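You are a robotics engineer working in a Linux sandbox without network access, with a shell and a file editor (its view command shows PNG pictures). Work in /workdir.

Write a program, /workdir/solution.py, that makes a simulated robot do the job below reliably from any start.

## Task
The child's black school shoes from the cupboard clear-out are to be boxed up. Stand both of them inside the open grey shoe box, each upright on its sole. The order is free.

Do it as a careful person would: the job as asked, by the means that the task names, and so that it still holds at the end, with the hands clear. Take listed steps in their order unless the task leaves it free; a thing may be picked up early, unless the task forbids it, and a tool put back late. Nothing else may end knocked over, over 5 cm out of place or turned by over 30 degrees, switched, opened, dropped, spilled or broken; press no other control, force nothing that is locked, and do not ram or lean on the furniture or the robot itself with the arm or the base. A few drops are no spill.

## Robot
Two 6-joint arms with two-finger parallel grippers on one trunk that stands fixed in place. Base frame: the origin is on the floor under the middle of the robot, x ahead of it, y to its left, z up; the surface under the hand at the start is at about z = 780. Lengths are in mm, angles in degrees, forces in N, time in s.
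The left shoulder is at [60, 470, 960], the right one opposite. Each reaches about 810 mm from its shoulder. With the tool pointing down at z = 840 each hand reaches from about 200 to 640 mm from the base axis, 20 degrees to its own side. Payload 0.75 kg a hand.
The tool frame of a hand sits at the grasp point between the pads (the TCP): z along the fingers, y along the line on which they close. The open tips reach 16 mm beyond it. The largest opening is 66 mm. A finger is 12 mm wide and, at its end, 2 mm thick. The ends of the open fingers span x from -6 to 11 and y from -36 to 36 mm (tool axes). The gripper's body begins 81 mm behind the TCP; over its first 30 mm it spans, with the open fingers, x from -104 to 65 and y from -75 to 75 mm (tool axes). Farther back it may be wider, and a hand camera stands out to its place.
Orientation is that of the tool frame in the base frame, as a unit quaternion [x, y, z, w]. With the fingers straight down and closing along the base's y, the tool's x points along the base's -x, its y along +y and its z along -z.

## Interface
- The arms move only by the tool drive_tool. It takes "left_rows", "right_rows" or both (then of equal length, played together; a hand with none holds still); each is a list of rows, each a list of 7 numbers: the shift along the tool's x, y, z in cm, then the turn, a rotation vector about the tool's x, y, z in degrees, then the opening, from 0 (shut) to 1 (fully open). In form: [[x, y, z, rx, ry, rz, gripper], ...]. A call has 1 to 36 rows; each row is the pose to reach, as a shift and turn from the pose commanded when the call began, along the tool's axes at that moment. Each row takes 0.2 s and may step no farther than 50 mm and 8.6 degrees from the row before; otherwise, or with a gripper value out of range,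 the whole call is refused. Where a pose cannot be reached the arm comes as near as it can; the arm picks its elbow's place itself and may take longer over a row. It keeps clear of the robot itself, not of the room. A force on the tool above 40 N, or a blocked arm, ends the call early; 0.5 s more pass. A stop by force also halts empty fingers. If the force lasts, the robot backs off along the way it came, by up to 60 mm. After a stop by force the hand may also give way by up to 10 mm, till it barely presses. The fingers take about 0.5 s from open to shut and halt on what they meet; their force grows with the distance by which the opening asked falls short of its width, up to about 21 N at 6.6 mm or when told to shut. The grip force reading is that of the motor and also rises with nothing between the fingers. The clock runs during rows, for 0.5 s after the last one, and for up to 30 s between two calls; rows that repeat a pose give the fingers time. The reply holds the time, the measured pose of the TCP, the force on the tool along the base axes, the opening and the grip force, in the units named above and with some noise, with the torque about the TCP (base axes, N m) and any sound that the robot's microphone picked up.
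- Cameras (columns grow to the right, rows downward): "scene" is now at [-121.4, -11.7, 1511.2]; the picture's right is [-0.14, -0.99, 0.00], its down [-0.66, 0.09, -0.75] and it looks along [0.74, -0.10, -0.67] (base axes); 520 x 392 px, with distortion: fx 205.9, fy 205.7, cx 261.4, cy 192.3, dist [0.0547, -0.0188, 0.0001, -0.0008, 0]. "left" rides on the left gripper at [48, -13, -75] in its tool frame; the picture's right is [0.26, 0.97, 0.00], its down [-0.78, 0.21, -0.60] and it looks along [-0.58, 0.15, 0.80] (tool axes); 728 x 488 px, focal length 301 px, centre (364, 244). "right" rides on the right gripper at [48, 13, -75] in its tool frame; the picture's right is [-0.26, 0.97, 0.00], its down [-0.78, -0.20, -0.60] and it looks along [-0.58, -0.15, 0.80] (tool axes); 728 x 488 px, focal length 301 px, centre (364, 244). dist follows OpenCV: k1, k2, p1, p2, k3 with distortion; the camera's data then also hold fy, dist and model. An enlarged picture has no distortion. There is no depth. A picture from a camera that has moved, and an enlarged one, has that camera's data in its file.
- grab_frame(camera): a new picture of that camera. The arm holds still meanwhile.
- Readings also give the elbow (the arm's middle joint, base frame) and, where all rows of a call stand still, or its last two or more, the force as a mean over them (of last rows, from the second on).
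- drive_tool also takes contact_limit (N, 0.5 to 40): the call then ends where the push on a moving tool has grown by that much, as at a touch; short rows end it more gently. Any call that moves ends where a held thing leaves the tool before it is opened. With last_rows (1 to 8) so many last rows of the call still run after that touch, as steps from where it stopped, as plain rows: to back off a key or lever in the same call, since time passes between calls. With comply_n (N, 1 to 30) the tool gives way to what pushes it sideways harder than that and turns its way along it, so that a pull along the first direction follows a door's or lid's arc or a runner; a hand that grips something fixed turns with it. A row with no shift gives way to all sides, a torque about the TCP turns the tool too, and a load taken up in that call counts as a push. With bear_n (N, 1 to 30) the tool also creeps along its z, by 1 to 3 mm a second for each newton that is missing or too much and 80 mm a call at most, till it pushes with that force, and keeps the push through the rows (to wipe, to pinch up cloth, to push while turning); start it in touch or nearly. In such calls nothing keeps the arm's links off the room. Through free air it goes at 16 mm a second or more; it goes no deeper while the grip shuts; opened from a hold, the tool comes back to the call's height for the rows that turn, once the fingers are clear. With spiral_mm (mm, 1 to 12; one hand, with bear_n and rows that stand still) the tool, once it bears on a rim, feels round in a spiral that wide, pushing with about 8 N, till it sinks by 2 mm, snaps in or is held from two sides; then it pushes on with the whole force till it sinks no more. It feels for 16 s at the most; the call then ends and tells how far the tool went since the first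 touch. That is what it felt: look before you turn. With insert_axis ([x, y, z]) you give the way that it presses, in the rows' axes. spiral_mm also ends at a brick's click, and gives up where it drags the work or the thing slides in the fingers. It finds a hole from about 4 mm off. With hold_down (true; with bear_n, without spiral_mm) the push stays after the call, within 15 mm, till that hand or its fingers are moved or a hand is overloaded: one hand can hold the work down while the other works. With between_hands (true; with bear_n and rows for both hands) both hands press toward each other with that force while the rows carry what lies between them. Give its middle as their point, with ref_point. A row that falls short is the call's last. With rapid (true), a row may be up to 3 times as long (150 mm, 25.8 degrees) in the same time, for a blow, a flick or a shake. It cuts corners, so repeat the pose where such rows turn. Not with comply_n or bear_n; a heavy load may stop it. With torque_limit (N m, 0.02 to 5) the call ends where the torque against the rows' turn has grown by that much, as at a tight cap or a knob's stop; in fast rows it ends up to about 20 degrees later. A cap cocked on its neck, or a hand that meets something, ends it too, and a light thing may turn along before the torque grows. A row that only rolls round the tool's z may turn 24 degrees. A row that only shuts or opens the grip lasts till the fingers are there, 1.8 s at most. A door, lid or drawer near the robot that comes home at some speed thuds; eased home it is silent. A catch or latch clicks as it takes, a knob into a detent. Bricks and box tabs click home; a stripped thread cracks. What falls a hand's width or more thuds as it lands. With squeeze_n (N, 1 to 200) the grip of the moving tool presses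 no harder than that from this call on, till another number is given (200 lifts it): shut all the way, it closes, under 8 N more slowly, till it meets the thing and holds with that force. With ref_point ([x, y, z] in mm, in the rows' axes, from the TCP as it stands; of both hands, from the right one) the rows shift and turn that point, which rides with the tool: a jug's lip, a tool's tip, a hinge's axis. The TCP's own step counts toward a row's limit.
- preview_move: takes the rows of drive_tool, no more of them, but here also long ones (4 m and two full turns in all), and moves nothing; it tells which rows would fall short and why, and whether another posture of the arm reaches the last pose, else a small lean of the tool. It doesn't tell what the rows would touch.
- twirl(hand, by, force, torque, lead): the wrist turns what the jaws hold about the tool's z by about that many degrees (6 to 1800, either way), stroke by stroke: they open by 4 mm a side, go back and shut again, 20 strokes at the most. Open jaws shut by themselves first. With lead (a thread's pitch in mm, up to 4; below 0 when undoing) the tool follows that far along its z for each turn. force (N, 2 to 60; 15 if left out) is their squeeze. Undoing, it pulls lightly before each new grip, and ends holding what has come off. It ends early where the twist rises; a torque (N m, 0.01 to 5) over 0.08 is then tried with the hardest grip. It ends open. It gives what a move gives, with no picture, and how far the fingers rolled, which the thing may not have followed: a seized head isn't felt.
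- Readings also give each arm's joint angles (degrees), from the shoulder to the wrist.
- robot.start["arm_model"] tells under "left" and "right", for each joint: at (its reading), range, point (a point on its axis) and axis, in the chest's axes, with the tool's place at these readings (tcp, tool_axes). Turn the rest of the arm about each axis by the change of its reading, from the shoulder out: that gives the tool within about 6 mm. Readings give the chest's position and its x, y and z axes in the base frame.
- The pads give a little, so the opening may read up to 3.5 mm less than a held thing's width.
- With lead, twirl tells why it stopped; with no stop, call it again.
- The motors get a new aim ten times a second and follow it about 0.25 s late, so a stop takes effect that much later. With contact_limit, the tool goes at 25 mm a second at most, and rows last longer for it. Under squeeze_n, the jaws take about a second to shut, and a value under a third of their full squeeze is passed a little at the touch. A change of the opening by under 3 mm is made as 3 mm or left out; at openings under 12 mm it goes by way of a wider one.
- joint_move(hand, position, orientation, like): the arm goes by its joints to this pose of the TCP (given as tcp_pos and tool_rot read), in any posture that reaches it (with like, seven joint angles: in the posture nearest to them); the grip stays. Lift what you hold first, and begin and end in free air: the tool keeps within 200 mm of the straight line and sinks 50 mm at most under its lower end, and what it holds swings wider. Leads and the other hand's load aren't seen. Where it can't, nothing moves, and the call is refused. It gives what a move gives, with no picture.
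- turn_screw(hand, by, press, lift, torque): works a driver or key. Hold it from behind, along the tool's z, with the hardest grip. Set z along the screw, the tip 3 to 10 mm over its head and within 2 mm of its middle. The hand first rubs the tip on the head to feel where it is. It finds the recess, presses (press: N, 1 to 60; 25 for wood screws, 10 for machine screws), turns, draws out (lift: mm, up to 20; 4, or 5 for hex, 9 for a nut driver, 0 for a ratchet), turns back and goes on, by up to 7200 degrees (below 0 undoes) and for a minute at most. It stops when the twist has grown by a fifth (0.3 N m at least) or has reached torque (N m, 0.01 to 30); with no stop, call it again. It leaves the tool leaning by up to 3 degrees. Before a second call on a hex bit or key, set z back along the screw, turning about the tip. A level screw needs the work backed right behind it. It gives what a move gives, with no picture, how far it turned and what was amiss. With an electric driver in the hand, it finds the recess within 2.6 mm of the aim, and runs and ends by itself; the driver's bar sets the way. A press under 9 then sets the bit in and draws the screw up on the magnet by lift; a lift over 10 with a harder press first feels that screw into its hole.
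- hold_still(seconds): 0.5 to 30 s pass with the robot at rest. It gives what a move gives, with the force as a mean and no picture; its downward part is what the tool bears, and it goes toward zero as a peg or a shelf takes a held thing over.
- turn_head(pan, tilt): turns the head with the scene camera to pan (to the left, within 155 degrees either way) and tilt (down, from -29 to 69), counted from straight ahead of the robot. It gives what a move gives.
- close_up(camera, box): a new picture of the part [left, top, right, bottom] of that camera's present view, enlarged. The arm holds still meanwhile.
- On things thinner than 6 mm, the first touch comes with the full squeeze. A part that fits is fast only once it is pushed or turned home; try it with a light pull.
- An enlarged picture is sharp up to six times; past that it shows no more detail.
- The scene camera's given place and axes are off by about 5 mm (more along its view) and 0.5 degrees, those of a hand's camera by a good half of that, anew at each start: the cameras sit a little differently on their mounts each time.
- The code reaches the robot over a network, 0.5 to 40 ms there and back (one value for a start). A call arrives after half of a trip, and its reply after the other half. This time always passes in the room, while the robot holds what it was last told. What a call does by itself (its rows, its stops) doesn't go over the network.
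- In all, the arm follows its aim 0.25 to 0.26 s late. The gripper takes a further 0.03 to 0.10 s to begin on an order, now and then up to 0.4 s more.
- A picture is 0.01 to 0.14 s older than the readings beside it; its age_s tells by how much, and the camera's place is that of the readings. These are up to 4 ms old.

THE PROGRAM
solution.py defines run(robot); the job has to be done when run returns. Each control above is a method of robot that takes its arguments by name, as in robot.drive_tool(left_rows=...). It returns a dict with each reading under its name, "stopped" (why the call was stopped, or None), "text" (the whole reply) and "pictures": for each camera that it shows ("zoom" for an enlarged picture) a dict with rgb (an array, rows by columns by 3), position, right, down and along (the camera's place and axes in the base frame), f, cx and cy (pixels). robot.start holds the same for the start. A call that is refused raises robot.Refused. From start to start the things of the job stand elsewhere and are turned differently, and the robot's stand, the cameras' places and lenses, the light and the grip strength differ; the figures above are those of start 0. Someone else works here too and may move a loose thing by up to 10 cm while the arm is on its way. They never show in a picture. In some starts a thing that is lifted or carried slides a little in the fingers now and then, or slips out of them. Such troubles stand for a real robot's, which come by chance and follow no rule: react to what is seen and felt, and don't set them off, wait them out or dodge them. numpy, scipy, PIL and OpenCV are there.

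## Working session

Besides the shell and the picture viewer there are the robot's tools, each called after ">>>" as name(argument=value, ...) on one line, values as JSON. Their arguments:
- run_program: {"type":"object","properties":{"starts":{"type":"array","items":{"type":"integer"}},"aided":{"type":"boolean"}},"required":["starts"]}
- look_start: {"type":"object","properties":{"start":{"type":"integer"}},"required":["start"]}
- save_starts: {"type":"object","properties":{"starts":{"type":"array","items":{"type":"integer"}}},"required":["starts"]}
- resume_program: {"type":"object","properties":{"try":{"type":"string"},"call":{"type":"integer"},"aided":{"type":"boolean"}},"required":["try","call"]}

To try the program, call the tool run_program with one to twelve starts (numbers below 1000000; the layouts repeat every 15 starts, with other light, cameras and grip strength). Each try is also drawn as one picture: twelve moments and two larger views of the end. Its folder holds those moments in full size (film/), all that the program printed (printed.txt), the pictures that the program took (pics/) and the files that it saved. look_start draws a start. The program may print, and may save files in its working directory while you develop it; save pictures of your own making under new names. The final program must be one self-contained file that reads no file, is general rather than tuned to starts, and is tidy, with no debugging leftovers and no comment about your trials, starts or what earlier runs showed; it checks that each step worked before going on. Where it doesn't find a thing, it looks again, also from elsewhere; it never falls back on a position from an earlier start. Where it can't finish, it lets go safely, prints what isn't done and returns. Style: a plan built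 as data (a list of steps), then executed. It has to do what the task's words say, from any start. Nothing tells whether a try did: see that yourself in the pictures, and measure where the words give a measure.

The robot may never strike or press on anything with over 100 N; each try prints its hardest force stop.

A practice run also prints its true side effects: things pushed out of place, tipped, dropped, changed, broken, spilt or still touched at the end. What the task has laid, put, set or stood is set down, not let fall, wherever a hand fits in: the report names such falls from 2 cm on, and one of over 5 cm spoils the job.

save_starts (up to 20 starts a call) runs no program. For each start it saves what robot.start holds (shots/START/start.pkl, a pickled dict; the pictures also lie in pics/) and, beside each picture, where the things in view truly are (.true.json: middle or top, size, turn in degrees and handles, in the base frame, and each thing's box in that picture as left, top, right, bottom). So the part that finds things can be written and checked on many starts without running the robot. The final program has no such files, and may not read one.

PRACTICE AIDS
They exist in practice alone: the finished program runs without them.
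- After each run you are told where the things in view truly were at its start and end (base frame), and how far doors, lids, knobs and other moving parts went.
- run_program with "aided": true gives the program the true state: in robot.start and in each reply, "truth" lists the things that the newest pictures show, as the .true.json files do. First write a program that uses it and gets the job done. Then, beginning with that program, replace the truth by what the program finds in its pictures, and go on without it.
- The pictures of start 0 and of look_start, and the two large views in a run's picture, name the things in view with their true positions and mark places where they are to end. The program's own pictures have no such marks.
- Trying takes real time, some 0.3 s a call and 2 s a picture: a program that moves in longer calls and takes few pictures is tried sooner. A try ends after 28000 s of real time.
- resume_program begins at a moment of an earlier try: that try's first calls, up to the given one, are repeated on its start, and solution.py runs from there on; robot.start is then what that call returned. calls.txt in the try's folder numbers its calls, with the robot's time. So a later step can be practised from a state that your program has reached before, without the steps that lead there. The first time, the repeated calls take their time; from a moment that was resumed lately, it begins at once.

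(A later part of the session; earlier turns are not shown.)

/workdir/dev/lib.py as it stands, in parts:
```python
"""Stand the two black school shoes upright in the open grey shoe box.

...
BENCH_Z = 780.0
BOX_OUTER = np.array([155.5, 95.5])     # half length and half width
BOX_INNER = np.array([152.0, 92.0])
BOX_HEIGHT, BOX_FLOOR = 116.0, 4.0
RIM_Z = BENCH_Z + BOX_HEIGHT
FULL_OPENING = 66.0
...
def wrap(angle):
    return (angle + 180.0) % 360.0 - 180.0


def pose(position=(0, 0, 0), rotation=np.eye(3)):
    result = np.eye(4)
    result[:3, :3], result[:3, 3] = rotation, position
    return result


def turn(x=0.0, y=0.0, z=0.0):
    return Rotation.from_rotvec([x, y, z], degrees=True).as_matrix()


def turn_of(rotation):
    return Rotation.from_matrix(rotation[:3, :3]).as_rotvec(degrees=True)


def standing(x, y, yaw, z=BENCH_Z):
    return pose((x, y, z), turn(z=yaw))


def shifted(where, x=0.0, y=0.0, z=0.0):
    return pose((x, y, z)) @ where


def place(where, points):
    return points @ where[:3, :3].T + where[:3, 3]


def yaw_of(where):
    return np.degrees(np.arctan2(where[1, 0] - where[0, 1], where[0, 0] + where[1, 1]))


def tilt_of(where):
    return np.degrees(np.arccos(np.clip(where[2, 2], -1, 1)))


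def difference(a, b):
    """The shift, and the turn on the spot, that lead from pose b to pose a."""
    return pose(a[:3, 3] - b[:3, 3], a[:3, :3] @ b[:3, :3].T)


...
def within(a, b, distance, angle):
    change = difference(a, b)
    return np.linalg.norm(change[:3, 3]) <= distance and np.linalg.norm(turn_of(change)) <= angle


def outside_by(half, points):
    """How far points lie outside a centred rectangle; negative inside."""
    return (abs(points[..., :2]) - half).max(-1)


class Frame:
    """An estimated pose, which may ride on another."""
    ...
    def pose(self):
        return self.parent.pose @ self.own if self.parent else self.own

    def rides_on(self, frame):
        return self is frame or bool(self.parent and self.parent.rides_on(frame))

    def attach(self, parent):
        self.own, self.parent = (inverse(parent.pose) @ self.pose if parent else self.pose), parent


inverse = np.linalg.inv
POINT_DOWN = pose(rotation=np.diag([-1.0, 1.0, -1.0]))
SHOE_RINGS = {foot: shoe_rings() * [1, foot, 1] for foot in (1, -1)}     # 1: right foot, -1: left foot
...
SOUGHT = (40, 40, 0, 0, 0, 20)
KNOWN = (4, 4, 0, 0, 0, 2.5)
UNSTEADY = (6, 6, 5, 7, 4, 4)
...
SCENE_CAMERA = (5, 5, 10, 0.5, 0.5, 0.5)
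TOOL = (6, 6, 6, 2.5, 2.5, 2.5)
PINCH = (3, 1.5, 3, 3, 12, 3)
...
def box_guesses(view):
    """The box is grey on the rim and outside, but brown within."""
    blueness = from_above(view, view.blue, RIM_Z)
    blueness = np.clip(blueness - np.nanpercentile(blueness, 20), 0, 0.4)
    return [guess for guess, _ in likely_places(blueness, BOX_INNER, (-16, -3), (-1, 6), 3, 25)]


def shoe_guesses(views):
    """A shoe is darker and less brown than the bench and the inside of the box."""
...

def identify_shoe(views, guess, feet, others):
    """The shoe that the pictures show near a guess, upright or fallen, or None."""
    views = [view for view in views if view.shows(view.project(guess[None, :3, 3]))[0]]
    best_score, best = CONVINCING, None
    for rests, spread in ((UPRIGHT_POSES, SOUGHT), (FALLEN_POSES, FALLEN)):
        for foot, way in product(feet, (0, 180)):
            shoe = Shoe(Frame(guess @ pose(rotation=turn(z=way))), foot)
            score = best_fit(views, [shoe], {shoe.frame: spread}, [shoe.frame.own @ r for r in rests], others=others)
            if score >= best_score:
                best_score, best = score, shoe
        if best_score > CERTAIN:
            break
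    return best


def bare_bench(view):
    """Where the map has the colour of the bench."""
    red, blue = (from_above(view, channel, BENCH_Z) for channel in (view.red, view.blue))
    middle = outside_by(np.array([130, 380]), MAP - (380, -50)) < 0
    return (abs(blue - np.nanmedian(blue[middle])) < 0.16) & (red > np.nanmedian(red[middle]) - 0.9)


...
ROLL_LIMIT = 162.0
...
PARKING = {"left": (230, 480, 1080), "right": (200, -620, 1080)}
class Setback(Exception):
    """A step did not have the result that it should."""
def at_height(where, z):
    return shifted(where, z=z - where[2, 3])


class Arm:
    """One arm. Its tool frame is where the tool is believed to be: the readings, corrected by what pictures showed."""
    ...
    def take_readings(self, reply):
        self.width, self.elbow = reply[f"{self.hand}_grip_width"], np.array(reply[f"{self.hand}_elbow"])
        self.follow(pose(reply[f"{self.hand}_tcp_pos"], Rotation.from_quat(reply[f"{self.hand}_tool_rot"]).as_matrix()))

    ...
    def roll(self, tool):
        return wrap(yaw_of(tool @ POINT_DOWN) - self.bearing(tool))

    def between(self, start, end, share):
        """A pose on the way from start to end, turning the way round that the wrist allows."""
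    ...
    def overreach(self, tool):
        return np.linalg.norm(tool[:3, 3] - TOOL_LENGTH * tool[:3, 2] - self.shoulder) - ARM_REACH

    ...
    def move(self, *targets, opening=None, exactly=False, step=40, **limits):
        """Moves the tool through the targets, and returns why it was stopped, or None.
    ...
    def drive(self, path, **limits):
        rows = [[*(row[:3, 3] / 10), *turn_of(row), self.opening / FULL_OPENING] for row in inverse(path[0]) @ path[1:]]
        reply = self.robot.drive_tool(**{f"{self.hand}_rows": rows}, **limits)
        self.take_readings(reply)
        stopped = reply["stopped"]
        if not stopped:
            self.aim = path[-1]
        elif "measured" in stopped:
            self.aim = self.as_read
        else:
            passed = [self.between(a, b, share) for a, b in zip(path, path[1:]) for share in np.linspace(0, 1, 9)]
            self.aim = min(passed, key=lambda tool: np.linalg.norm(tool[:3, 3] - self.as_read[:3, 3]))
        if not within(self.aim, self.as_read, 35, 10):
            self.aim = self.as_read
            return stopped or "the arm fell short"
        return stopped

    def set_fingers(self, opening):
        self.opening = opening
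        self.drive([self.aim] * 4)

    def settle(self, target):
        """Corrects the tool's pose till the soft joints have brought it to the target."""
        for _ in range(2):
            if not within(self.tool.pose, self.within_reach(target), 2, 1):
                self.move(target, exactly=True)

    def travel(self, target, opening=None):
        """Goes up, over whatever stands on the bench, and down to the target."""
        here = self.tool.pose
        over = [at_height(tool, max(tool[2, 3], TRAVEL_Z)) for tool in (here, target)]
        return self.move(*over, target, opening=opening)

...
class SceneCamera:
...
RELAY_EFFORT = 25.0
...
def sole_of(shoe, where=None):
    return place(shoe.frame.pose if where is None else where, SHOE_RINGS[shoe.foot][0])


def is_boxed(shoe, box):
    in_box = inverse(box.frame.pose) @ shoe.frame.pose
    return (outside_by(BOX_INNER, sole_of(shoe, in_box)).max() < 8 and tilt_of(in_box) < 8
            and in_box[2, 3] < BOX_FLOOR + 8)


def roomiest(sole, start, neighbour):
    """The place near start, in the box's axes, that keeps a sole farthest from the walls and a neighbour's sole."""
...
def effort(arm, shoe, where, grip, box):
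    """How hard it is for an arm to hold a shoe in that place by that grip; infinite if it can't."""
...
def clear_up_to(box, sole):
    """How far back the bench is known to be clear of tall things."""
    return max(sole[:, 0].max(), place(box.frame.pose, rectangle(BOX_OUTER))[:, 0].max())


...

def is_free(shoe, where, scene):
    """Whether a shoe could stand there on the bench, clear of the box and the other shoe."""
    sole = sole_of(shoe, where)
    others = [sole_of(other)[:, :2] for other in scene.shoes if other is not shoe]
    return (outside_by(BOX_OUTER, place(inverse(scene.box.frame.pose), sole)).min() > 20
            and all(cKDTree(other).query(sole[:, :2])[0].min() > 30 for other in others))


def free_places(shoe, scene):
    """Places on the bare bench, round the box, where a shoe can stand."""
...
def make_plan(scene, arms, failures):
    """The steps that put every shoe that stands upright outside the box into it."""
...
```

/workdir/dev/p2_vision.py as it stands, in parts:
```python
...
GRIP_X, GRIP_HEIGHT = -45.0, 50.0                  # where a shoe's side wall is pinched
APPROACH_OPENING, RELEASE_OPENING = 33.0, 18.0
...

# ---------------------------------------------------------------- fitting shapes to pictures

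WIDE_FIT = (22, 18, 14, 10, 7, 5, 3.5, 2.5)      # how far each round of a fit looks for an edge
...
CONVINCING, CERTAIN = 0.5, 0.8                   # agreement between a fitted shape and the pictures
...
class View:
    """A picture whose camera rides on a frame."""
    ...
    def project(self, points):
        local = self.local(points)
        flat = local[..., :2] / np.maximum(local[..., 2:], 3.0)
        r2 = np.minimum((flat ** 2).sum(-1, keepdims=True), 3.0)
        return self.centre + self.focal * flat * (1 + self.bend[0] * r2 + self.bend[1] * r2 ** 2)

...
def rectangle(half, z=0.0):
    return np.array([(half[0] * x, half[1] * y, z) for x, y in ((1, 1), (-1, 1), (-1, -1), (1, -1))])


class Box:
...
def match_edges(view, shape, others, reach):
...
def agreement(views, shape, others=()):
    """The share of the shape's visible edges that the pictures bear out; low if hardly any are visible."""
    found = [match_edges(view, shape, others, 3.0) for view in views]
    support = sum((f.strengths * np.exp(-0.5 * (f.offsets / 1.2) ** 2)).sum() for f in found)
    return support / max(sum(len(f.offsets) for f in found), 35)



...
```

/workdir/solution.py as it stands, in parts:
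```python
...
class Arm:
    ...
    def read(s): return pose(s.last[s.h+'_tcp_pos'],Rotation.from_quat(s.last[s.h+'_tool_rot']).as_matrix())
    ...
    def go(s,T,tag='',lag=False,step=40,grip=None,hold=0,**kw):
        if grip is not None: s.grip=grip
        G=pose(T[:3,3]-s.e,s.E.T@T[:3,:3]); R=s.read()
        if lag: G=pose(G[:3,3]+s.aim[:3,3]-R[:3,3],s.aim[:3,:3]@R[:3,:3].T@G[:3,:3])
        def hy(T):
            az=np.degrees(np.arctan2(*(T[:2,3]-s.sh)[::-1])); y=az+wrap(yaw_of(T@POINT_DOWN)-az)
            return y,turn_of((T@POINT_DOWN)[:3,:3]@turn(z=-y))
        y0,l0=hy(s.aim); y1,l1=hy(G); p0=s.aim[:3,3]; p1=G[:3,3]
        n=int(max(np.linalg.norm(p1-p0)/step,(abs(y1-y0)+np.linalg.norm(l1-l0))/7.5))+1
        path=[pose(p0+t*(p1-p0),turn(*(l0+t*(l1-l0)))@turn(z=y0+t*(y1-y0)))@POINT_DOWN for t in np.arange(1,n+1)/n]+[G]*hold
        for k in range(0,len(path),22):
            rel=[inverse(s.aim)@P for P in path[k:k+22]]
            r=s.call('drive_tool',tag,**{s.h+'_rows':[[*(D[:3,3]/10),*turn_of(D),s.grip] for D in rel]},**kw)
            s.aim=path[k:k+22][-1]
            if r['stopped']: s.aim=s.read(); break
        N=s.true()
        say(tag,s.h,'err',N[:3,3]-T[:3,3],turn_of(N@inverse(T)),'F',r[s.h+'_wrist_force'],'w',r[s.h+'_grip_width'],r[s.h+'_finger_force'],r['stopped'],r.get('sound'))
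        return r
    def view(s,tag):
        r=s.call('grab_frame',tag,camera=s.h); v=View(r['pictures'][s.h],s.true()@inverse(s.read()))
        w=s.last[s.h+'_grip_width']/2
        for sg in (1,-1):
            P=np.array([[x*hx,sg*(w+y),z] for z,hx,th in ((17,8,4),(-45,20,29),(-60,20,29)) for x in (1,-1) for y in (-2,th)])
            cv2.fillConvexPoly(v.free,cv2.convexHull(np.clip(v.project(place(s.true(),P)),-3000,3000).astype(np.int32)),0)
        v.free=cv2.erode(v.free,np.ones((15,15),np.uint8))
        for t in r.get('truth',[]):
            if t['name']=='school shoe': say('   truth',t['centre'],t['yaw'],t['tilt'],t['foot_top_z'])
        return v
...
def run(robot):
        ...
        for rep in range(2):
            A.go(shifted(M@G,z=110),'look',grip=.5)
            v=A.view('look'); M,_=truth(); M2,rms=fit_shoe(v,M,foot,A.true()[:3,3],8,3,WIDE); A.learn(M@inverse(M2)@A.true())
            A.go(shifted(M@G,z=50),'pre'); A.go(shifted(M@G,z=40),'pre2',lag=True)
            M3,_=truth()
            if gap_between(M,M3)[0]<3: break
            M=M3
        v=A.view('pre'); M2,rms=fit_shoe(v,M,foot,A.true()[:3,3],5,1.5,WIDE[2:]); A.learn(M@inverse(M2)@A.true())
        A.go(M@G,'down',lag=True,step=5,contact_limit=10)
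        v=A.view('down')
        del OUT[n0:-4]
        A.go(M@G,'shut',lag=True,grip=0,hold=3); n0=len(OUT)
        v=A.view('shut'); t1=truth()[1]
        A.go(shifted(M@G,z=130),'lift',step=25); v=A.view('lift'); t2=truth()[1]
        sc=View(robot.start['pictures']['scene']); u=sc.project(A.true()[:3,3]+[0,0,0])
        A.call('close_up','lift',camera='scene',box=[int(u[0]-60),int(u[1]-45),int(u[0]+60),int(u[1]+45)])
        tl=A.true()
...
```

View /workdir/dev/a.png

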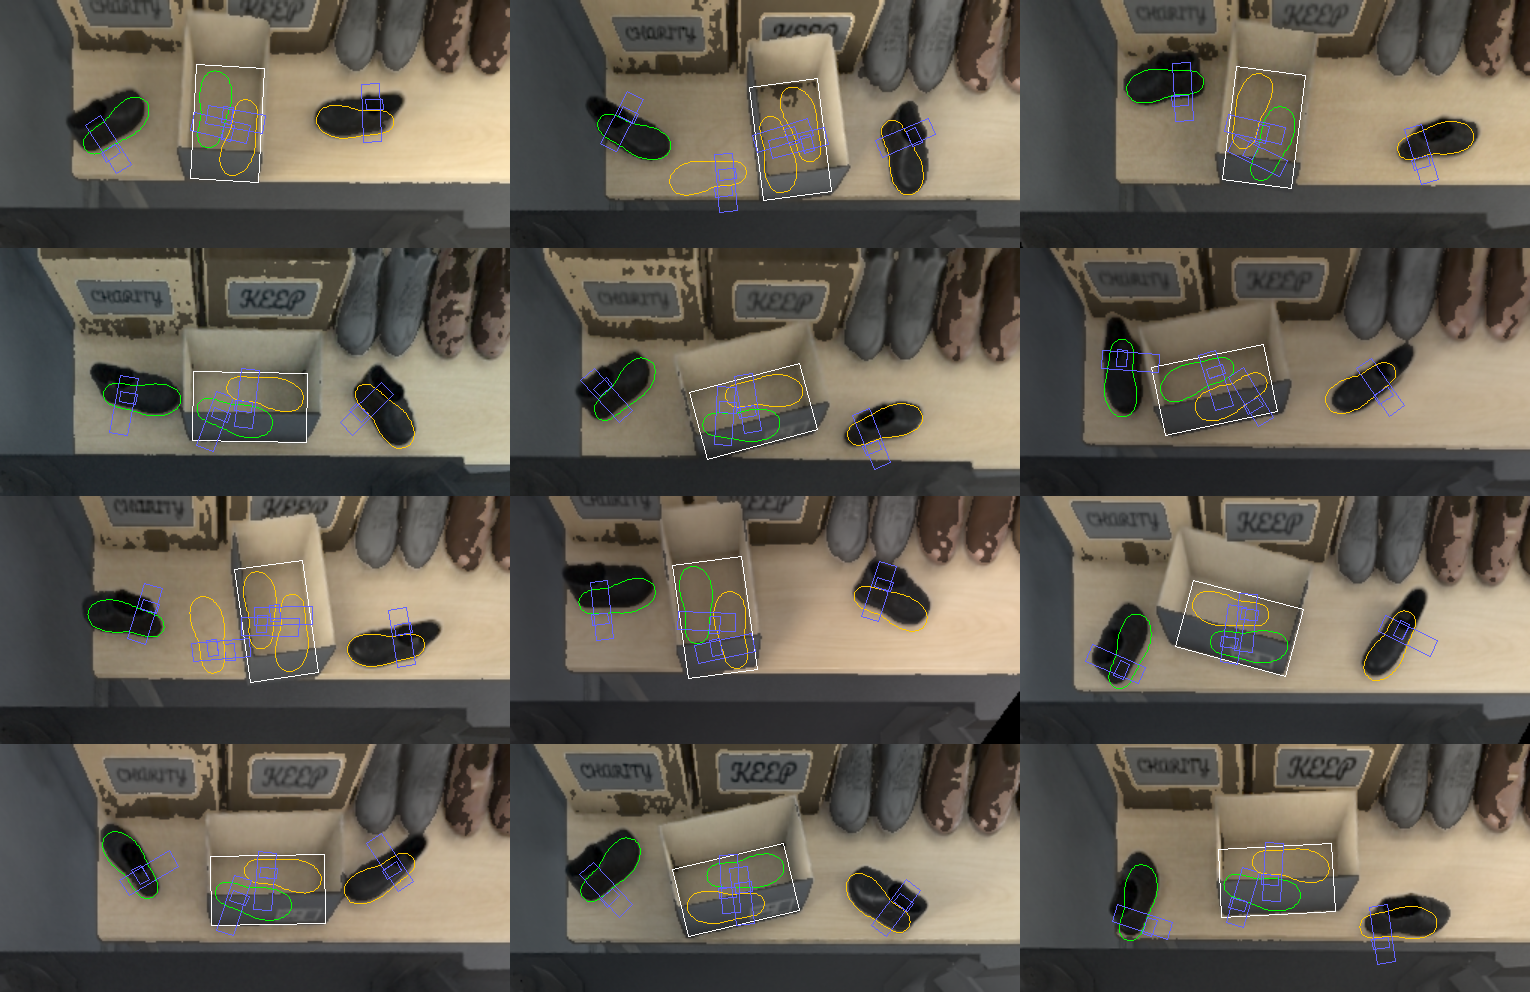

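```bash
cd /workdir/dev; cat > p6_steps.py <<'EOF'


# ---------------------------------------------------------------- looking

# Parts of the bench for the head's enlarged pictures: middle and half size.
AREAS = [((390, -40), (220, 370)), ((390, 270), (220, 270)), ((390, -420), (220, 270))]
LOOKOUTS = {"left": (330, 250, 1100), "right": (330, -350, 1100)}


def nudged(tool):
    return [tool @ pose(rotation=turn(x, y)) for x, y in ((0, 0), (4, 0), (-4, 0), (0, 4), (0, -4))]


def settle_on_support(shoe, box):
    """Takes a shoe that seems to stand nearly level on the bench, or in the box, as standing exactly so."""
    shoe.frame.attach(None)
    where = shoe.frame.pose
    inside = outside_by(BOX_INNER, place(inverse(box.frame.pose), where[:3, 3])) < 0
    support = BENCH_Z + BOX_FLOOR * inside
    if tilt_of(where) < 5 and abs(where[2, 3] - support) < 8:
        shoe.frame.own = standing(*where[:2, 3], yaw_of(where), support)
    shoe.frame.attach(box.frame if inside else None)


class Scene:
    """What is known about the box, the shoes and the bench, and the ways to look at them."""

    def __init__(self, robot, arms):
        self.arms, self.camera = arms, SceneCamera(robot, arms)
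        self.box, self.shoes = Box(Frame(np.eye(4))), []
        self.bench = bare_bench(self.camera.whole)

    @property
    def things(self):
        return [self.box, *self.shoes]

    def area_view(self, middle, half):
        return self.camera.view(rectangle(half, BENCH_Z + 40) + (*middle, 0))

    def close_view(self, *things):
        corners = [rectangle(BOX_OUTER, z) for z in (0, BOX_HEIGHT)]
        return self.camera.view(np.vstack([place(thing.frame.pose, np.vstack(corners) if thing is self.box
                                                 else SHOE_RINGS[thing.foot].reshape(-1, 3)) for thing in things]), 8)

    def find_box(self, view, viewer):
        """Looks for the box where it was and then anywhere; viewer tells how far off the camera may be."""
        known = self.box.frame.own
        guesses = [guess @ pose(rotation=turn(z=180 * (guess[0, :2] @ known[0, :2] < 0))) for guess in box_guesses(view)]
        return best_fit([view], [self.box], {self.box.frame: SOUGHT, **viewer}, [known, *guesses],
                        others=self.shoes) >= CONVINCING

    def find_shoes(self, views, remembered):
        """Adds the missing shoes that the pictures show, first where they were and then anywhere."""
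        for shoe in remembered:
            if all(found.foot != shoe.foot for found in self.shoes) and best_fit(
                    views, [shoe], {shoe.frame: UNSTEADY}, others=self.things) >= CONVINCING + 0.1:
                self.shoes.append(shoe)
        for guess in shoe_guesses(views) if len(self.shoes) < 2 else ():
            feet = [foot for foot in SHOE_RINGS if all(shoe.foot != foot for shoe in self.shoes)]
            if feet and not any(within(shoe.frame.pose, guess, 45, 180) for shoe in self.shoes):
                shoe = identify_shoe(views, guess, feet, self.things)
                if shoe and not any(within(other.frame.pose, shoe.frame.pose, 45, 180) for other in self.shoes):
                    self.shoes.append(shoe)
        for shoe in self.shoes:
            settle_on_support(shoe, self.box)

    def lookouts(self, box_found):
        """Places from which a hand's camera sees into the box, or a side of the bench."""
        if box_found:
            over = [self.box.frame.pose @ standing(0, 0, way, 270) @ POINT_DOWN @ pose((40, 0, 0)) for way in (90, -90)]
            yield min(((arm, tool) for arm, tool in product(self.arms, over) if abs(arm.roll(tool)) < ROLL_LIMIT),
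                      key=lambda option: option[0].overreach(option[1]))
        for arm in self.arms:
            yield arm, pose(LOOKOUTS[arm.hand]) @ POINT_DOWN

    def survey(self):
        """Finds the box and both shoes with the head's camera, and with the hands' cameras if that is not enough."""
        remembered, self.shoes = self.shoes, []
        views = [self.area_view(*area) for area in AREAS]
        box_found = self.find_box(views[0], {self.camera.frame: SCENE_CAMERA})
        self.find_shoes(views, remembered)
        for arm, lookout in self.lookouts(box_found):
            if box_found and len(self.shoes) == 2:
                return
            arm.travel(lookout, opening=FULL_OPENING)
            view = arm.view()
            if box_found:
                best_fit([view], [self.box], {arm.tool: TOOL}, nudged(arm.tool.own), others=self.shoes)
            box_found = box_found or self.find_box(view, {arm.tool: TOOL})
            self.find_shoes([view], remembered)
            arm.park()
        if not box_found:
            raise Setback("the box was not found")

    def sight_shoe(self, arm, shoe, spread=KNOWN):
        """Finds a standing shoe in the hand's picture, and with it where the tool truly is."""
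        score = best_fit([arm.view()], [shoe], {arm.tool: TOOL, shoe.frame: spread}, nudged(arm.tool.own),
                         others=self.things)
        if score < CONVINCING:
            raise Setback("the shoe is not where it should be")

    def sight_load(self, arm, shoe):
        """Finds how the shoe hangs in the fingers, and returns the pictures."""
        if arm.width < LEAST_HELD_WIDTH:
            raise Setback("the shoe slipped out of the fingers")
        views = [arm.view(), self.close_view(shoe, self.box)]
        pinch = shoe.frame.parent
        toe_down = np.sign(shoe.frame.own[1, 1]) * -1
        droops = [pinch.own] + [pose(rotation=turn(y=toe_down * angle)) for angle in (15, 30, 45, 60)]
        if best_fit(views, [shoe], {pinch: PINCH, arm.tool: TOOL}, droops, others=self.things) < CONVINCING:
            raise Setback("the shoe can't be made out in the fingers")
        return views

    def sight_goal(self, arm, shoe):
        """Finds the held shoe, the box and what is in it in the same pictures, so that their errors cancel."""
        views = self.sight_load(arm, shoe)
        if not self.find_box(views[1], {}):
            raise Setback("the box is not where it should be")
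        boxed = [other for other in self.shoes if other.frame.parent is self.box.frame]
        spreads = {arm.tool: TOOL, shoe.frame.parent: PINCH, **{thing.frame: KNOWN for thing in [self.box, *boxed]}}
        best_fit(views, [self.box, shoe, *boxed], spreads, nudged(arm.tool.own), others=self.things)
        return boxed


# ---------------------------------------------------------------- doing

LEAST_HELD_WIDTH, GREATEST_HELD_WIDTH = 1.2, 11.0
CARRY_Z = 1030.0
ROUNDS = 16


def levelled(held):
    """A held shoe's pose in the tool's axes, once it has turned in the fingers to stand square to the tool."""
    swing = Rotation.align_vectors([(0, 0, -1)], [held[:3, 2]])[0]
    return pose(rotation=swing.as_matrix()) @ held


def require_arrival(stopped):
    if stopped:
        raise Setback(stopped)


class Job:
    """Plans the work and carries out its steps; each action checks its own result."""

    def __init__(self, robot):
        self.arms = [Arm(robot, hand) for hand in PARKING]
        for arm in self.arms:
            arm.park()
        self.scene = Scene(robot, self.arms)
        self.failures = []          # the first steps of the transfers that went wrong
        self.under_way = None       # the first step of the present transfer
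        self.origin = None          # where the held shoe stood

    def plan(self):
        self.scene.survey()
        return make_plan(self.scene, self.arms, self.failures)

    def execute(self, plan):
        for step in plan:
            if step.action == "reach":
                self.under_way = step
            getattr(self, step.action)(step.arm, step.shoe, step.target)

    def reach(self, arm, shoe, grip):
        require_arrival(arm.travel(shifted(shoe.frame.pose @ grip, z=110), opening=APPROACH_OPENING))
        self.scene.sight_shoe(arm, shoe)
        self.descend(arm, shoe.frame.pose @ grip, 45)
        self.scene.sight_shoe(arm, shoe)

    def pinch(self, arm, shoe, grip):
        self.descend(arm, shoe.frame.pose @ grip, 0)
        arm.set_fingers(0)
        if not LEAST_HELD_WIDTH < arm.width < GREATEST_HELD_WIDTH:
            raise Setback("the fingers did not close on the shoe's wall")
        self.scene.sight_shoe(arm, shoe)
        self.origin = shoe.frame.pose
        shoe.frame.attach(Frame(np.eye(4), arm.tool))

    def lift(self, arm, shoe, _):
        require_arrival(arm.move(at_height(arm.tool.pose, CARRY_Z + 10), step=25))
        self.scene.sight_load(arm, shoe)

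    def carry(self, arm, shoe, goal):
        require_arrival(self.carry_over(arm, shoe, goal.pose))

    def lower(self, arm, shoe, goal):
        for stage in ("rim", 75, 25):
            target = self.line_up(arm, shoe, goal)
            hanging = place(inverse(arm.tool.pose), sole_of(shoe))[:, 2].max()
            self.descend(arm, target, RIM_Z + 20 + hanging - target[2, 3] if stage == "rim" else stage)
        target = self.line_up(arm, shoe, goal)
        for limit in (6, 9, 12):
            stopped = arm.move(shifted(target, z=-14), exactly=True, step=3, contact_limit=limit)
            if arm.tool.pose[2, 3] < target[2, 3] + 6:
                break
        if arm.width < LEAST_HELD_WIDTH or arm.tool.pose[2, 3] > target[2, 3] + 12:
            raise Setback(f"the shoe did not come to rest where it should ({stopped})")

    def release(self, arm, shoe, goal):
        self.let_go(arm, shoe)
        require_arrival(arm.move(shifted(arm.tool.pose, z=120), step=25))
        scene = self.scene
        views = [arm.view(), scene.close_view(shoe, scene.box)]
        best_fit(views, [scene.box], {arm.tool: TOOL, scene.box.frame: KNOWN}, others=scene.things)
        score = best_fit(views, [shoe], {shoe.frame: UNSTEADY, arm.tool: TOOL}, others=scene.things)
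        settle_on_support(shoe, scene.box)
        if score < CONVINCING or not (is_boxed(shoe, scene.box) if goal.parent else tilt_of(shoe.frame.pose) < 8):
            raise Setback("the shoe does not stand as it should")

    def park(self, arm, *_):
        require_arrival(arm.park())

    def descend(self, arm, target, height):
        """Lines the tool up over the target and comes down gently to that height above it."""
        arm.settle(at_height(target, arm.tool.pose[2, 3]))
        for limit in (10, 14):
            stopped = arm.move(shifted(target, z=height), exactly=True, step=5, contact_limit=limit)
            if not stopped or arm.tool.pose[2, 3] < target[2, 3] + height + 5:
                return
        raise Setback(f"the way down is not clear ({stopped})")

    def tool_for(self, arm, shoe, where):
        return where @ inverse(levelled(inverse(arm.tool.pose) @ shoe.frame.pose))

    def line_up(self, arm, shoe, goal):
        """Looks afresh, and returns the tool's pose at which the held shoe stands in the best place at the goal."""
        boxed = self.scene.sight_goal(arm, shoe)
        if goal.parent and boxed:
            goal.own, _ = roomiest(SHOE_RINGS[shoe.foot][0], goal.own, sole_of(boxed[0], boxed[0].frame.own))
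        target = self.tool_for(arm, shoe, goal.pose)
        if arm.overreach(target) > 35 or abs(arm.roll(target)) > ROLL_LIMIT + 8:
            raise Setback("the goal is out of reach")
        if not goal.parent and outside_by(BOX_OUTER, place(inverse(self.scene.box.frame.pose),
                                                           sole_of(shoe, goal.pose))).min() < 8:
            raise Setback("the box is in the way")
        if arm.tool.pose[2, 3] < CARRY_Z - 25 and not within(at_height(target, 0), at_height(arm.tool.pose, 0), 35, 30):
            raise Setback("the goal has moved")
        return target

    def carry_over(self, arm, shoe, where):
        """Takes the held shoe over a place without swinging it toward the things at the back of the bench."""
        start, end = (at_height(tool, CARRY_Z) for tool in (arm.tool.pose, self.tool_for(arm, shoe, where)))
        sole = place(inverse(arm.tool.pose), sole_of(shoe))
        back = clear_up_to(self.scene.box, np.vstack([place(start, sole), place(end, sole)]))
        way = [arm.between(start, end, share) for share in np.linspace(0, 1, 5)]
        return arm.move(*(shifted(tool, x=min(back - place(tool, sole)[:, 0].max(), 0)) for tool in way[1:]), exactly=True)

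    def let_go(self, arm, shoe):
        shoe.frame.own = self.tool_for(arm, shoe, np.eye(4))
        shoe.frame.own, shoe.frame.parent = arm.tool.pose @ inverse(shoe.frame.own), None
        settle_on_support(shoe, self.scene.box)
        arm.set_fingers(RELEASE_OPENING)

    def put_back(self, arm, shoe):
        """Sets a held shoe down where it was taken from, or on the nearest free place."""
        arm.move(at_height(arm.tool.pose, CARRY_Z + 10), step=25)
        self.carry_over(arm, shoe, self.origin)
        self.scene.find_box(self.scene.area_view(*AREAS[0]), {})
        where, grip = self.origin, self.tool_for(arm, shoe, np.eye(4))
        if not is_free(shoe, where, self.scene, 5):
            where = min((spot for spot in free_places(shoe, self.scene)
                         if effort(arm, shoe, spot, grip, self.scene.box) < RELAY_EFFORT),
                        key=lambda spot: np.linalg.norm((spot - self.origin)[:2] * (50, 50, 0, 1)), default=where)
            self.carry_over(arm, shoe, where)
        for limit in (8, 14):
            if arm.width > LEAST_HELD_WIDTH and arm.tool.pose[2, 3] > BENCH_Z + GRIP_HEIGHT + 6:
                arm.move(shifted(where @ grip, z=-8), step=5, contact_limit=limit)

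    def recover(self):
        """Leaves both hands empty and out of the way."""
        if self.under_way:
            self.failures.append(self.under_way)
        for arm in self.arms:
            for shoe in self.scene.shoes:
                if shoe.frame.rides_on(arm.tool):
                    if arm.width > LEAST_HELD_WIDTH:
                        self.put_back(arm, shoe)
                    self.let_go(arm, shoe)
            if arm.opening < RELEASE_OPENING:
                arm.set_fingers(RELEASE_OPENING)
            arm.park()
        self.under_way = None

    def shoes_boxed(self):
        return sum(is_boxed(shoe, self.scene.box) for shoe in self.scene.shoes)


def run(robot):
    job = Job(robot)
    for _ in range(ROUNDS):
        try:
            plan = job.plan()
            if not plan:
                break
            job.execute(plan)
        except (Setback, robot.Refused) as setback:
            print(f"Setback: {setback}")
            job.recover()
    missing = 2 - job.shoes_boxed()
    print(f"Not done: {missing} of the two shoes not seen standing in the box." if missing
          else "Both shoes stand in the box.")
EOF
python3 - <<'EOF'
s=open('p5_plan.py').read()
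s=s.replace('def is_free(shoe, where, scene):','def is_free(shoe, where, scene, margin=20):').replace('sole)).min() > 20','sole)).min() > margin').replace('[0].min() > 30 for','[0].min() > margin for')
open('p5_plan.py','w').write(s)
EOF
cat > wrap.py <<'EOF'


# ======== development only ========
import pickle as _pickle, time as _time, traceback as _tb, sys as _sys
_OUT, _LOG, _IMS, _TRUTH = [], [], [], {}
np.set_printoptions(suppress=True, precision=1)
def _say(*a): _OUT.append(' '.join(str(np.round(x, 2)) if isinstance(x, (float, np.floating)) else str(x) for x in a))
def _caller(k=2):
    f = _sys._getframe(k); names = []
    while f and len(names) < 4:
        n = f.f_code.co_name
        if n in ('execute', 'run', '_run'): break
        if not n.startswith(('_', '<')): names.append(n)
        f = f.f_back
    return '/'.join(names[::-1])
class _Proxy:
    def __init__(s, r): s._r = r; s.start = r.start; s.Refused = r.Refused; _LOG.append(('start', '', {}, r.start)); s._note(r.start)
    def _note(s, r):
        if r.get('truth'): _TRUTH['last'] = r['truth']
    def __getattr__(s, name):
        def _call(**kw):
            r = getattr(s._r, name)(**kw); _LOG.append((name, _caller(), kw, r)); s._note(r)
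            if name == 'drive_tool':
                h = 'left' if 'left_rows' in kw else 'right'
                _say(f'  #{len(_LOG)-1} t={r["t"]}', _caller(), h, len(kw[h + '_rows']), np.array(r[h + '_tcp_pos']), 'F', r[h + '_wrist_force'], 'w', r[h + '_grip_width'], r[h + '_finger_force'], kw.get('contact_limit', ''), (r['stopped'] or '')[:75], *[f'{k}: {v}' for k, v in r.items() if 'sound' in k or 'hear' in k])
            return r
        return _call
_view_init = View.__init__
def _vi(s, picture, *a): _view_init(s, picture, *a); s.rgb = picture['rgb']; s.n = len(_LOG) - 1
View.__init__ = _vi
def _draw(v, shapes, others, text):
    im = np.ascontiguousarray((255 * (v.rgb[:, :, ::-1] / 255.) ** .6).astype(np.uint8))
    im[v.free == 0] = im[v.free == 0] // 4 * 3 + np.array([40, 0, 40], np.uint8)
    for sh in shapes:
        f = match_edges(v, sh, [*shapes, *others], 3.0)
        for p, g in zip(v.project(f.points), f.strengths * np.exp(-.5 * (f.offsets / 1.2) ** 2)):
            cv2.circle(im, tuple(np.round(p).astype(int)), 1, (0, int(255 * g), int(255 * (1 - g))), -1)
    cv2.putText(im, text, (4, 16), 0, .55, (0, 255, 255), 2)
    return im
def _p(M): return f'{M[:3,3]} yaw {yaw_of(M):.1f} tilt {tilt_of(M):.1f}'
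_best_fit = best_fit
_DRAWN = {}
def best_fit(views, shapes, spreads, guesses=(), reaches=WIDE_FIT, others=()):
    before = {f: f.pose for f in spreads}; t = _time.process_time()
    score = _best_fit(views, shapes, spreads, guesses, reaches, others)
    who = _caller()
    if 'identify' not in who or score > .45:
        _say('   FIT', who, [v.n for v in views], type(shapes[0]).__name__, getattr(shapes[0], 'foot', ''), score, [round(float(agreement([v], sh, [*shapes, *others])), 2) for sh in shapes for v in views], _p(shapes[0].frame.pose), '| d', *[np.r_[difference(f.pose, b)[:3, 3], turn_of(difference(f.pose, b))] for f, b in before.items() if 'find_box' not in who and 'identify' not in who], '%.1fs' % (_time.process_time() - t))
    if 'identify' not in who:
        for v in views: _DRAWN[v.n] = _draw(v, shapes + [o for o in others if o not in shapes], others, f'{v.n} {who[-40:]} {score:.2f}')
    return score
def _truth():
    T = _TRUTH.get('last', []); b = [t for t in T if t['name'] == 'shoe box' and 'centre' in t]
    for t in T:
        if t['name'] == 'school shoe':
            rel = inverse(standing(*b[0]['centre'][:2], b[0]['yaw'], 0)) @ standing(*t['centre'][:2], t['yaw'], 0) if b else np.eye(4)
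            _say('      truth', t['centre'], t['yaw'], t['tilt'], t['foot_top_z'], 'in box', rel[:2, 3], round(yaw_of(rel)), b and (b[0]['centre'][:2], b[0]['yaw']))
def _wrap(cls, name):
    f = getattr(cls, name)
    def _g(s, *a):
        _say('==', name, *[x.hand if isinstance(x, Arm) else x.foot if isinstance(x, Shoe) else _p(x.own) if isinstance(x, Frame) else _p(x @ POINT_DOWN) if isinstance(x, np.ndarray) else '' for x in a])
        try: return f(s, *a)
        except Setback as e: _say('!!!! SETBACK', e); raise
        finally:
            for sh in s.scene.shoes:
                rel = inverse(s.scene.box.frame.pose) @ sh.frame.pose
                if name == 'plan' or sh in a: _say('      belief', sh.foot, _p(sh.frame.pose), 'in box', _p(rel))
            if name != 'park': _truth()
    setattr(cls, name, _g)
for _n in ('plan', 'reach', 'pinch', 'lift', 'carry', 'line_up', 'lower', 'release', 'park', 'recover'): _wrap(Job, _n)
_run = run
def run(robot):
    try: _run(_Proxy(robot))
    except Exception: _say(_tb.format_exc()); print(_tb.format_exc()[-600:])
    finally:
        open('out.txt', 'w').write('\n'.join(_OUT) + '\n')
        if not getattr(robot, 'replay', False):
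            for e in _LOG:
                for p in e[3].get('pictures', {}).values():
                    if isinstance(p['rgb'], np.ndarray): p['rgb'] = cv2.imencode('.png', p['rgb'])[1].tobytes()
            _pickle.dump(_LOG, open('log.pkl', 'wb'))
        _pickle.dump({k: cv2.imencode('.jpg', v)[1] for k, v in _DRAWN.items()}, open('drawn.pkl', 'wb'))
EOF
cat > build.sh <<'EOF'
#!/bin/bash
cd /workdir/dev
cat p1_geometry.py p2_vision.py p3_search.py p4_robot.py p5_plan.py p6_steps.py > lib.py
cat lib.py wrap.py > devsol.py
if [ "$1" = final ]; then cp lib.py ../solution.py; else cp devsol.py ../solution.py; fi
python3 -c "import devsol"
EOF
chmod +x build.sh; ./build.sh
cat > show.py <<'EOF'
import sys,pickle,cv2,numpy as np
d=pickle.load(open(sys.argv[1]+'/drawn.pkl','rb')); ks=sorted(d)
if len(sys.argv)>2: lo,hi=int(sys.argv[2]),int(sys.argv[3]); ks=[k for k in ks if lo<=k<=hi]
ims=[cv2.imdecode(d[k],1) for k in ks][:16]
cols=4 if len(ims)>9 else 3 if len(ims)>4 else 2; w=1920//cols if cols>2 else 728; h=w*3//4
out=np.zeros((-(-len(ims)//cols)*h,cols*w,3),np.uint8)
for k,i in enumerate(ims):
    i=cv2.resize(i,(w,min(h,round(i.shape[0]*w/i.shape[1]))),interpolation=cv2.INTER_AREA); out[k//cols*h:k//cols*h+i.shape[0],k%cols*w:k%cols*w+w]=i
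cv2.imwrite('/workdir/dev/a.png',out); print(ks)
EOF
df -h /workdir | tail -1; du -sh /workdir/runs
```

```text
/dev/vda        252G  2.1G   80G   3% /
642M	/workdir/runs
```

>>> run_program(starts=[4], aided=true)

```text
start 4: the program ran to its end; ended at 18 s after 13 calls; force stops 0; side effects: none; picture: runs/007_start4/film.png
truly, at the start (base frame, mm): school shoe middle [360.0, 220.0, 815.0], turned -98.0 degrees; shoe box top [335.0, -68.0, 784.0], turned 89.0 degrees; school shoe middle [314.0, -428.0, 815.0], turned -137.0 degrees; trainer middle [595.0, -346.0, 836.0], turned 179.0 degrees; shoe box middle [335.0, -68.0, 838.0], turned 89.0 degrees; trainer middle [595.0, -459.0, 836.0], turned -178.0 degrees; keep box middle [740.0, -115.0, 865.0], turned -90.0 degrees; smooth leather loafer middle [600.0, -591.0, 823.0], turned 179.0 degrees
truly, at the end (base frame, mm): school shoe middle [436.0, 257.0, 815.0], turned -98.0 degrees; shoe box top [335.0, -68.0, 784.0], turned 89.0 degrees; school shoe middle [314.0, -428.0, 815.0], turned -137.0 degrees; shoe box middle [335.0, -68.0, 838.0], turned 89.0 degrees; charity box middle [740.0, 220.0, 865.0], turned -90.0 degrees
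in run
    try: _run(_Proxy(robot))
         ~~~~^^^^^^^^^^^^^^^
  File "solution.py", line 1088, in run
    job.execute(plan)
    ~~~~~~~~~~~^^^^^^
  File "solution.py", line 955, in execute
    getattr(self, step.action)(step.arm, step.shoe, step.target)
    ~~~~~~~~~~~~~~~~~~~~~~~~~~^^^^^^^^^^^^^^^^^^^^^^^^^^^^^^^^^^
  File "solution.py", line 1161, in _g
    if name == 'plan' or sh in a: _say('      belief', sh.foot, _p(sh.frame.pose), 'in box', _p(rel))
                         ^^^^^^^
ValueError: The truth value of an array with more than one element is ambiguous. Use a.any() or a.all()
```

```bash
cd /workdir/dev; sed -i "s/or sh in a: _say/or any(sh is x for x in a): _say/" wrap.py; ./build.sh; cut -c1-260 ../runs/007_start4/out.txt | head -30
```

```text
  #1 t=3.4 park/travel/move/drive left 14 [ 230.5  482.9 1077.5] F [9.9, -0.9, 6.8] w 66.0 0.1  
  #2 t=6.7 park/travel/move/drive right 14 [ 199.4 -620.5 1073.9] F [-0.5, 1.7, -9.5] w 66.0 0.1  
== plan
   FIT plan/survey/find_box [5] Box  0.67 [0.67] [331.8 -64.6 780. ] yaw 89.3 tilt 0.0 | d 0.3s
   FIT plan/survey/find_shoes/identify_shoe [5, 6] Shoe 1 0.82 [0.8, 0.84] [358.1 224.8 780. ] yaw -98.4 tilt 0.0 | d 0.1s
   FIT plan/survey/find_shoes/identify_shoe [5, 6] Shoe -1 0.6 [0.6, 0.6] [351.9 226.2 780. ] yaw -102.4 tilt 0.0 | d 0.2s
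   FIT plan/survey/find_shoes/identify_shoe [5, 7] Shoe -1 0.86 [0.85, 0.88] [ 310.  -423.7  780. ] yaw -137.2 tilt 0.0 | d 0.1s
      belief 1 [358.1 224.8 780. ] yaw -98.4 tilt 0.0 in box [289.7 -22.8  -0. ] yaw 172.3 tilt 0.0
      belief -1 [ 310.  -423.7  780. ] yaw -137.2 tilt 0.0 in box [-359.4   17.5    0. ] yaw 133.5 tilt 0.0
      truth [360.0, 220.0, 815.0] -98.0 0 [780.0, 850.0] in box [0. 0.] 0 []
      truth [314.0, -428.0, 815.0] -137.0 0 [780.0, 850.0] in box [0. 0.] 0 []
== reach left 1 [-45.  -26.5  50. ] yaw 177.0 tilt 0.0
  #8 t=13.3 reach/travel/move/drive left 13 [339.2 273.2 947.4] F [1.7, 0.4, 6.2] w 33.0 0.2  
   FIT reach/sight_shoe [9] Shoe 1 0.98 [0.98] [358.5 222.6 780. ] yaw -97.5 tilt 0.0 | d [-1.1  4.9 -2.6  1.4  0.7 -0.7] [ 0.5 -2.2  0.   0.  -0.   0.8] 0.1s
  #10 t=14.2 descend/settle/move/drive left 1 [337.2 268.6 942.5] F [-8.4, 6.3, -1.7] w 33.0 0.1  
  #11 t=14.9 descend/settle/move/drive left 1 [339.8 265.6 946.8] F [-9.6, 7.6, -3.7] w 33.0 0.0  
  #12 t=18.2 reach/descend/move/drive left 14 [342.6 261.  882.4] F [2.3, -0.2, 6.5] w 33.0 0.0 10 
   FIT reach/sight_shoe [13] Shoe 1 0.06 [0.04] [358.5 222.6 780. ] yaw -97.5 tilt 0.0 | d [ 0.  0.  0. -0.  0. -0.] [0. 0. 0. 0. 0. 0.] 0.2s
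!!!! SETBACK the shoe is not where it should be
      belief 1 [358.5 222.6 780. ] yaw -97.5 tilt 0.0 in box [287.5 -23.3  -0. ] yaw 173.2 tilt 0.0
Traceback (most recent call last):
  File "solution.py", line 1156, in _g
    try: return f(s, *a)
                ~^^^^^^^
  File "solution.py", line 961, in reach
    self.scene.sight_shoe(arm, shoe)
    ~~~~~~~~~~~~~~~~~~~~~^^^^^^^^^^^
  File "solution.py", line 892, in sight_shoe
    raise Setback("the shoe is not where it should be")
<run_path>.Setback: the shoe is not where it should be
```

>>> run_program(starts=[4], aided=true)

```text
start 4: the program ran to its end; ended at 799 s after 544 calls; force stops 0; side effects: none; picture: runs/008_start4/film.png
truly, at the start (base frame, mm): school shoe middle [360.0, 220.0, 815.0], turned -98.0 degrees; shoe box top [335.0, -68.0, 784.0], turned 89.0 degrees; school shoe middle [314.0, -428.0, 815.0], turned -137.0 degrees; trainer middle [595.0, -346.0, 836.0], turned 179.0 degrees; shoe box middle [335.0, -68.0, 838.0], turned 89.0 degrees; trainer middle [595.0, -459.0, 836.0], turned -178.0 degrees; keep box middle [740.0, -115.0, 865.0], turned -90.0 degrees; smooth leather loafer middle [600.0, -591.0, 823.0], turned 179.0 degrees
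truly, at the end (base frame, mm): school shoe middle [302.0, -27.0, 819.0], turned -107.0 degrees; school shoe middle [363.0, -420.0, 815.0], turned -113.0 degrees
w lies on the row's line, as far along as the tool got)
Setback: the way down is not clear (stopped in row 7 (left hand): the force on the tool changed by as much as was asked; the commanded pose now lies on the row's line, as far along as the tool got)
Setback: the way down is not clear (stopped in row 6 (left hand): the force on the tool changed by as much as was asked; the commanded pose now lies on the row's line, as far along as the tool got)
Setback: the way down is not clear (stopped in row 4 (left hand): the force on the tool changed by as much as was asked; the commanded pose now lies on the row's line, as far along as the tool got)
Setback: the way down is not clear (stopped in row 4 (right hand): the force on the tool changed by as much as was asked; the commanded pose now lies on the row's line, as far along as the tool got)
Setback: the way down is not clear (stopped in row 5 (right hand): the force on the tool changed by as much as was asked; the commanded pose now lies on the row's line, as far along as the tool got)
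Setback: the way down is not clear (stopped in row 3 (right hand): the force on the tool changed by as much as was asked; the commanded pose now lies on the row's line, as far along as the tool got)
Setback: the way down is not clear (stopped in row 3 (right hand): the force on the tool changed by as much as was asked; the commanded pose now lies on the row's line, as far along as the tool got)
Setback: the way down is not clear (stopped in row 3 (right hand): the force on the tool changed by as much as was asked; the commanded pose now lies on the row's line, as far along as the tool got)
Setback: the way down is not clear (stopped in row 2 (right hand): the force on the tool changed by as much as was asked; the commanded pose now lies on the row's line, as far along as the tool got)
Setback: the way down is not clear (stopped in row 3 (right hand): the force on the tool changed by as much as was asked; the commanded pose now lies on the row's line, as far along as the tool got)
Setback: the way down is not clear (stopped in row 4 (right hand): the force on the tool changed by as much as was asked; the commanded pose now lies on the row's line, as far along as the tool got)
Setback: the way down is not clear (stopped in row 3 (right hand): the force on the tool changed by as much as was asked; the commanded pose now lies on the row's line, as far along as the tool got)
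Not done: 1 of the two shoes not seen standing in the box.
```

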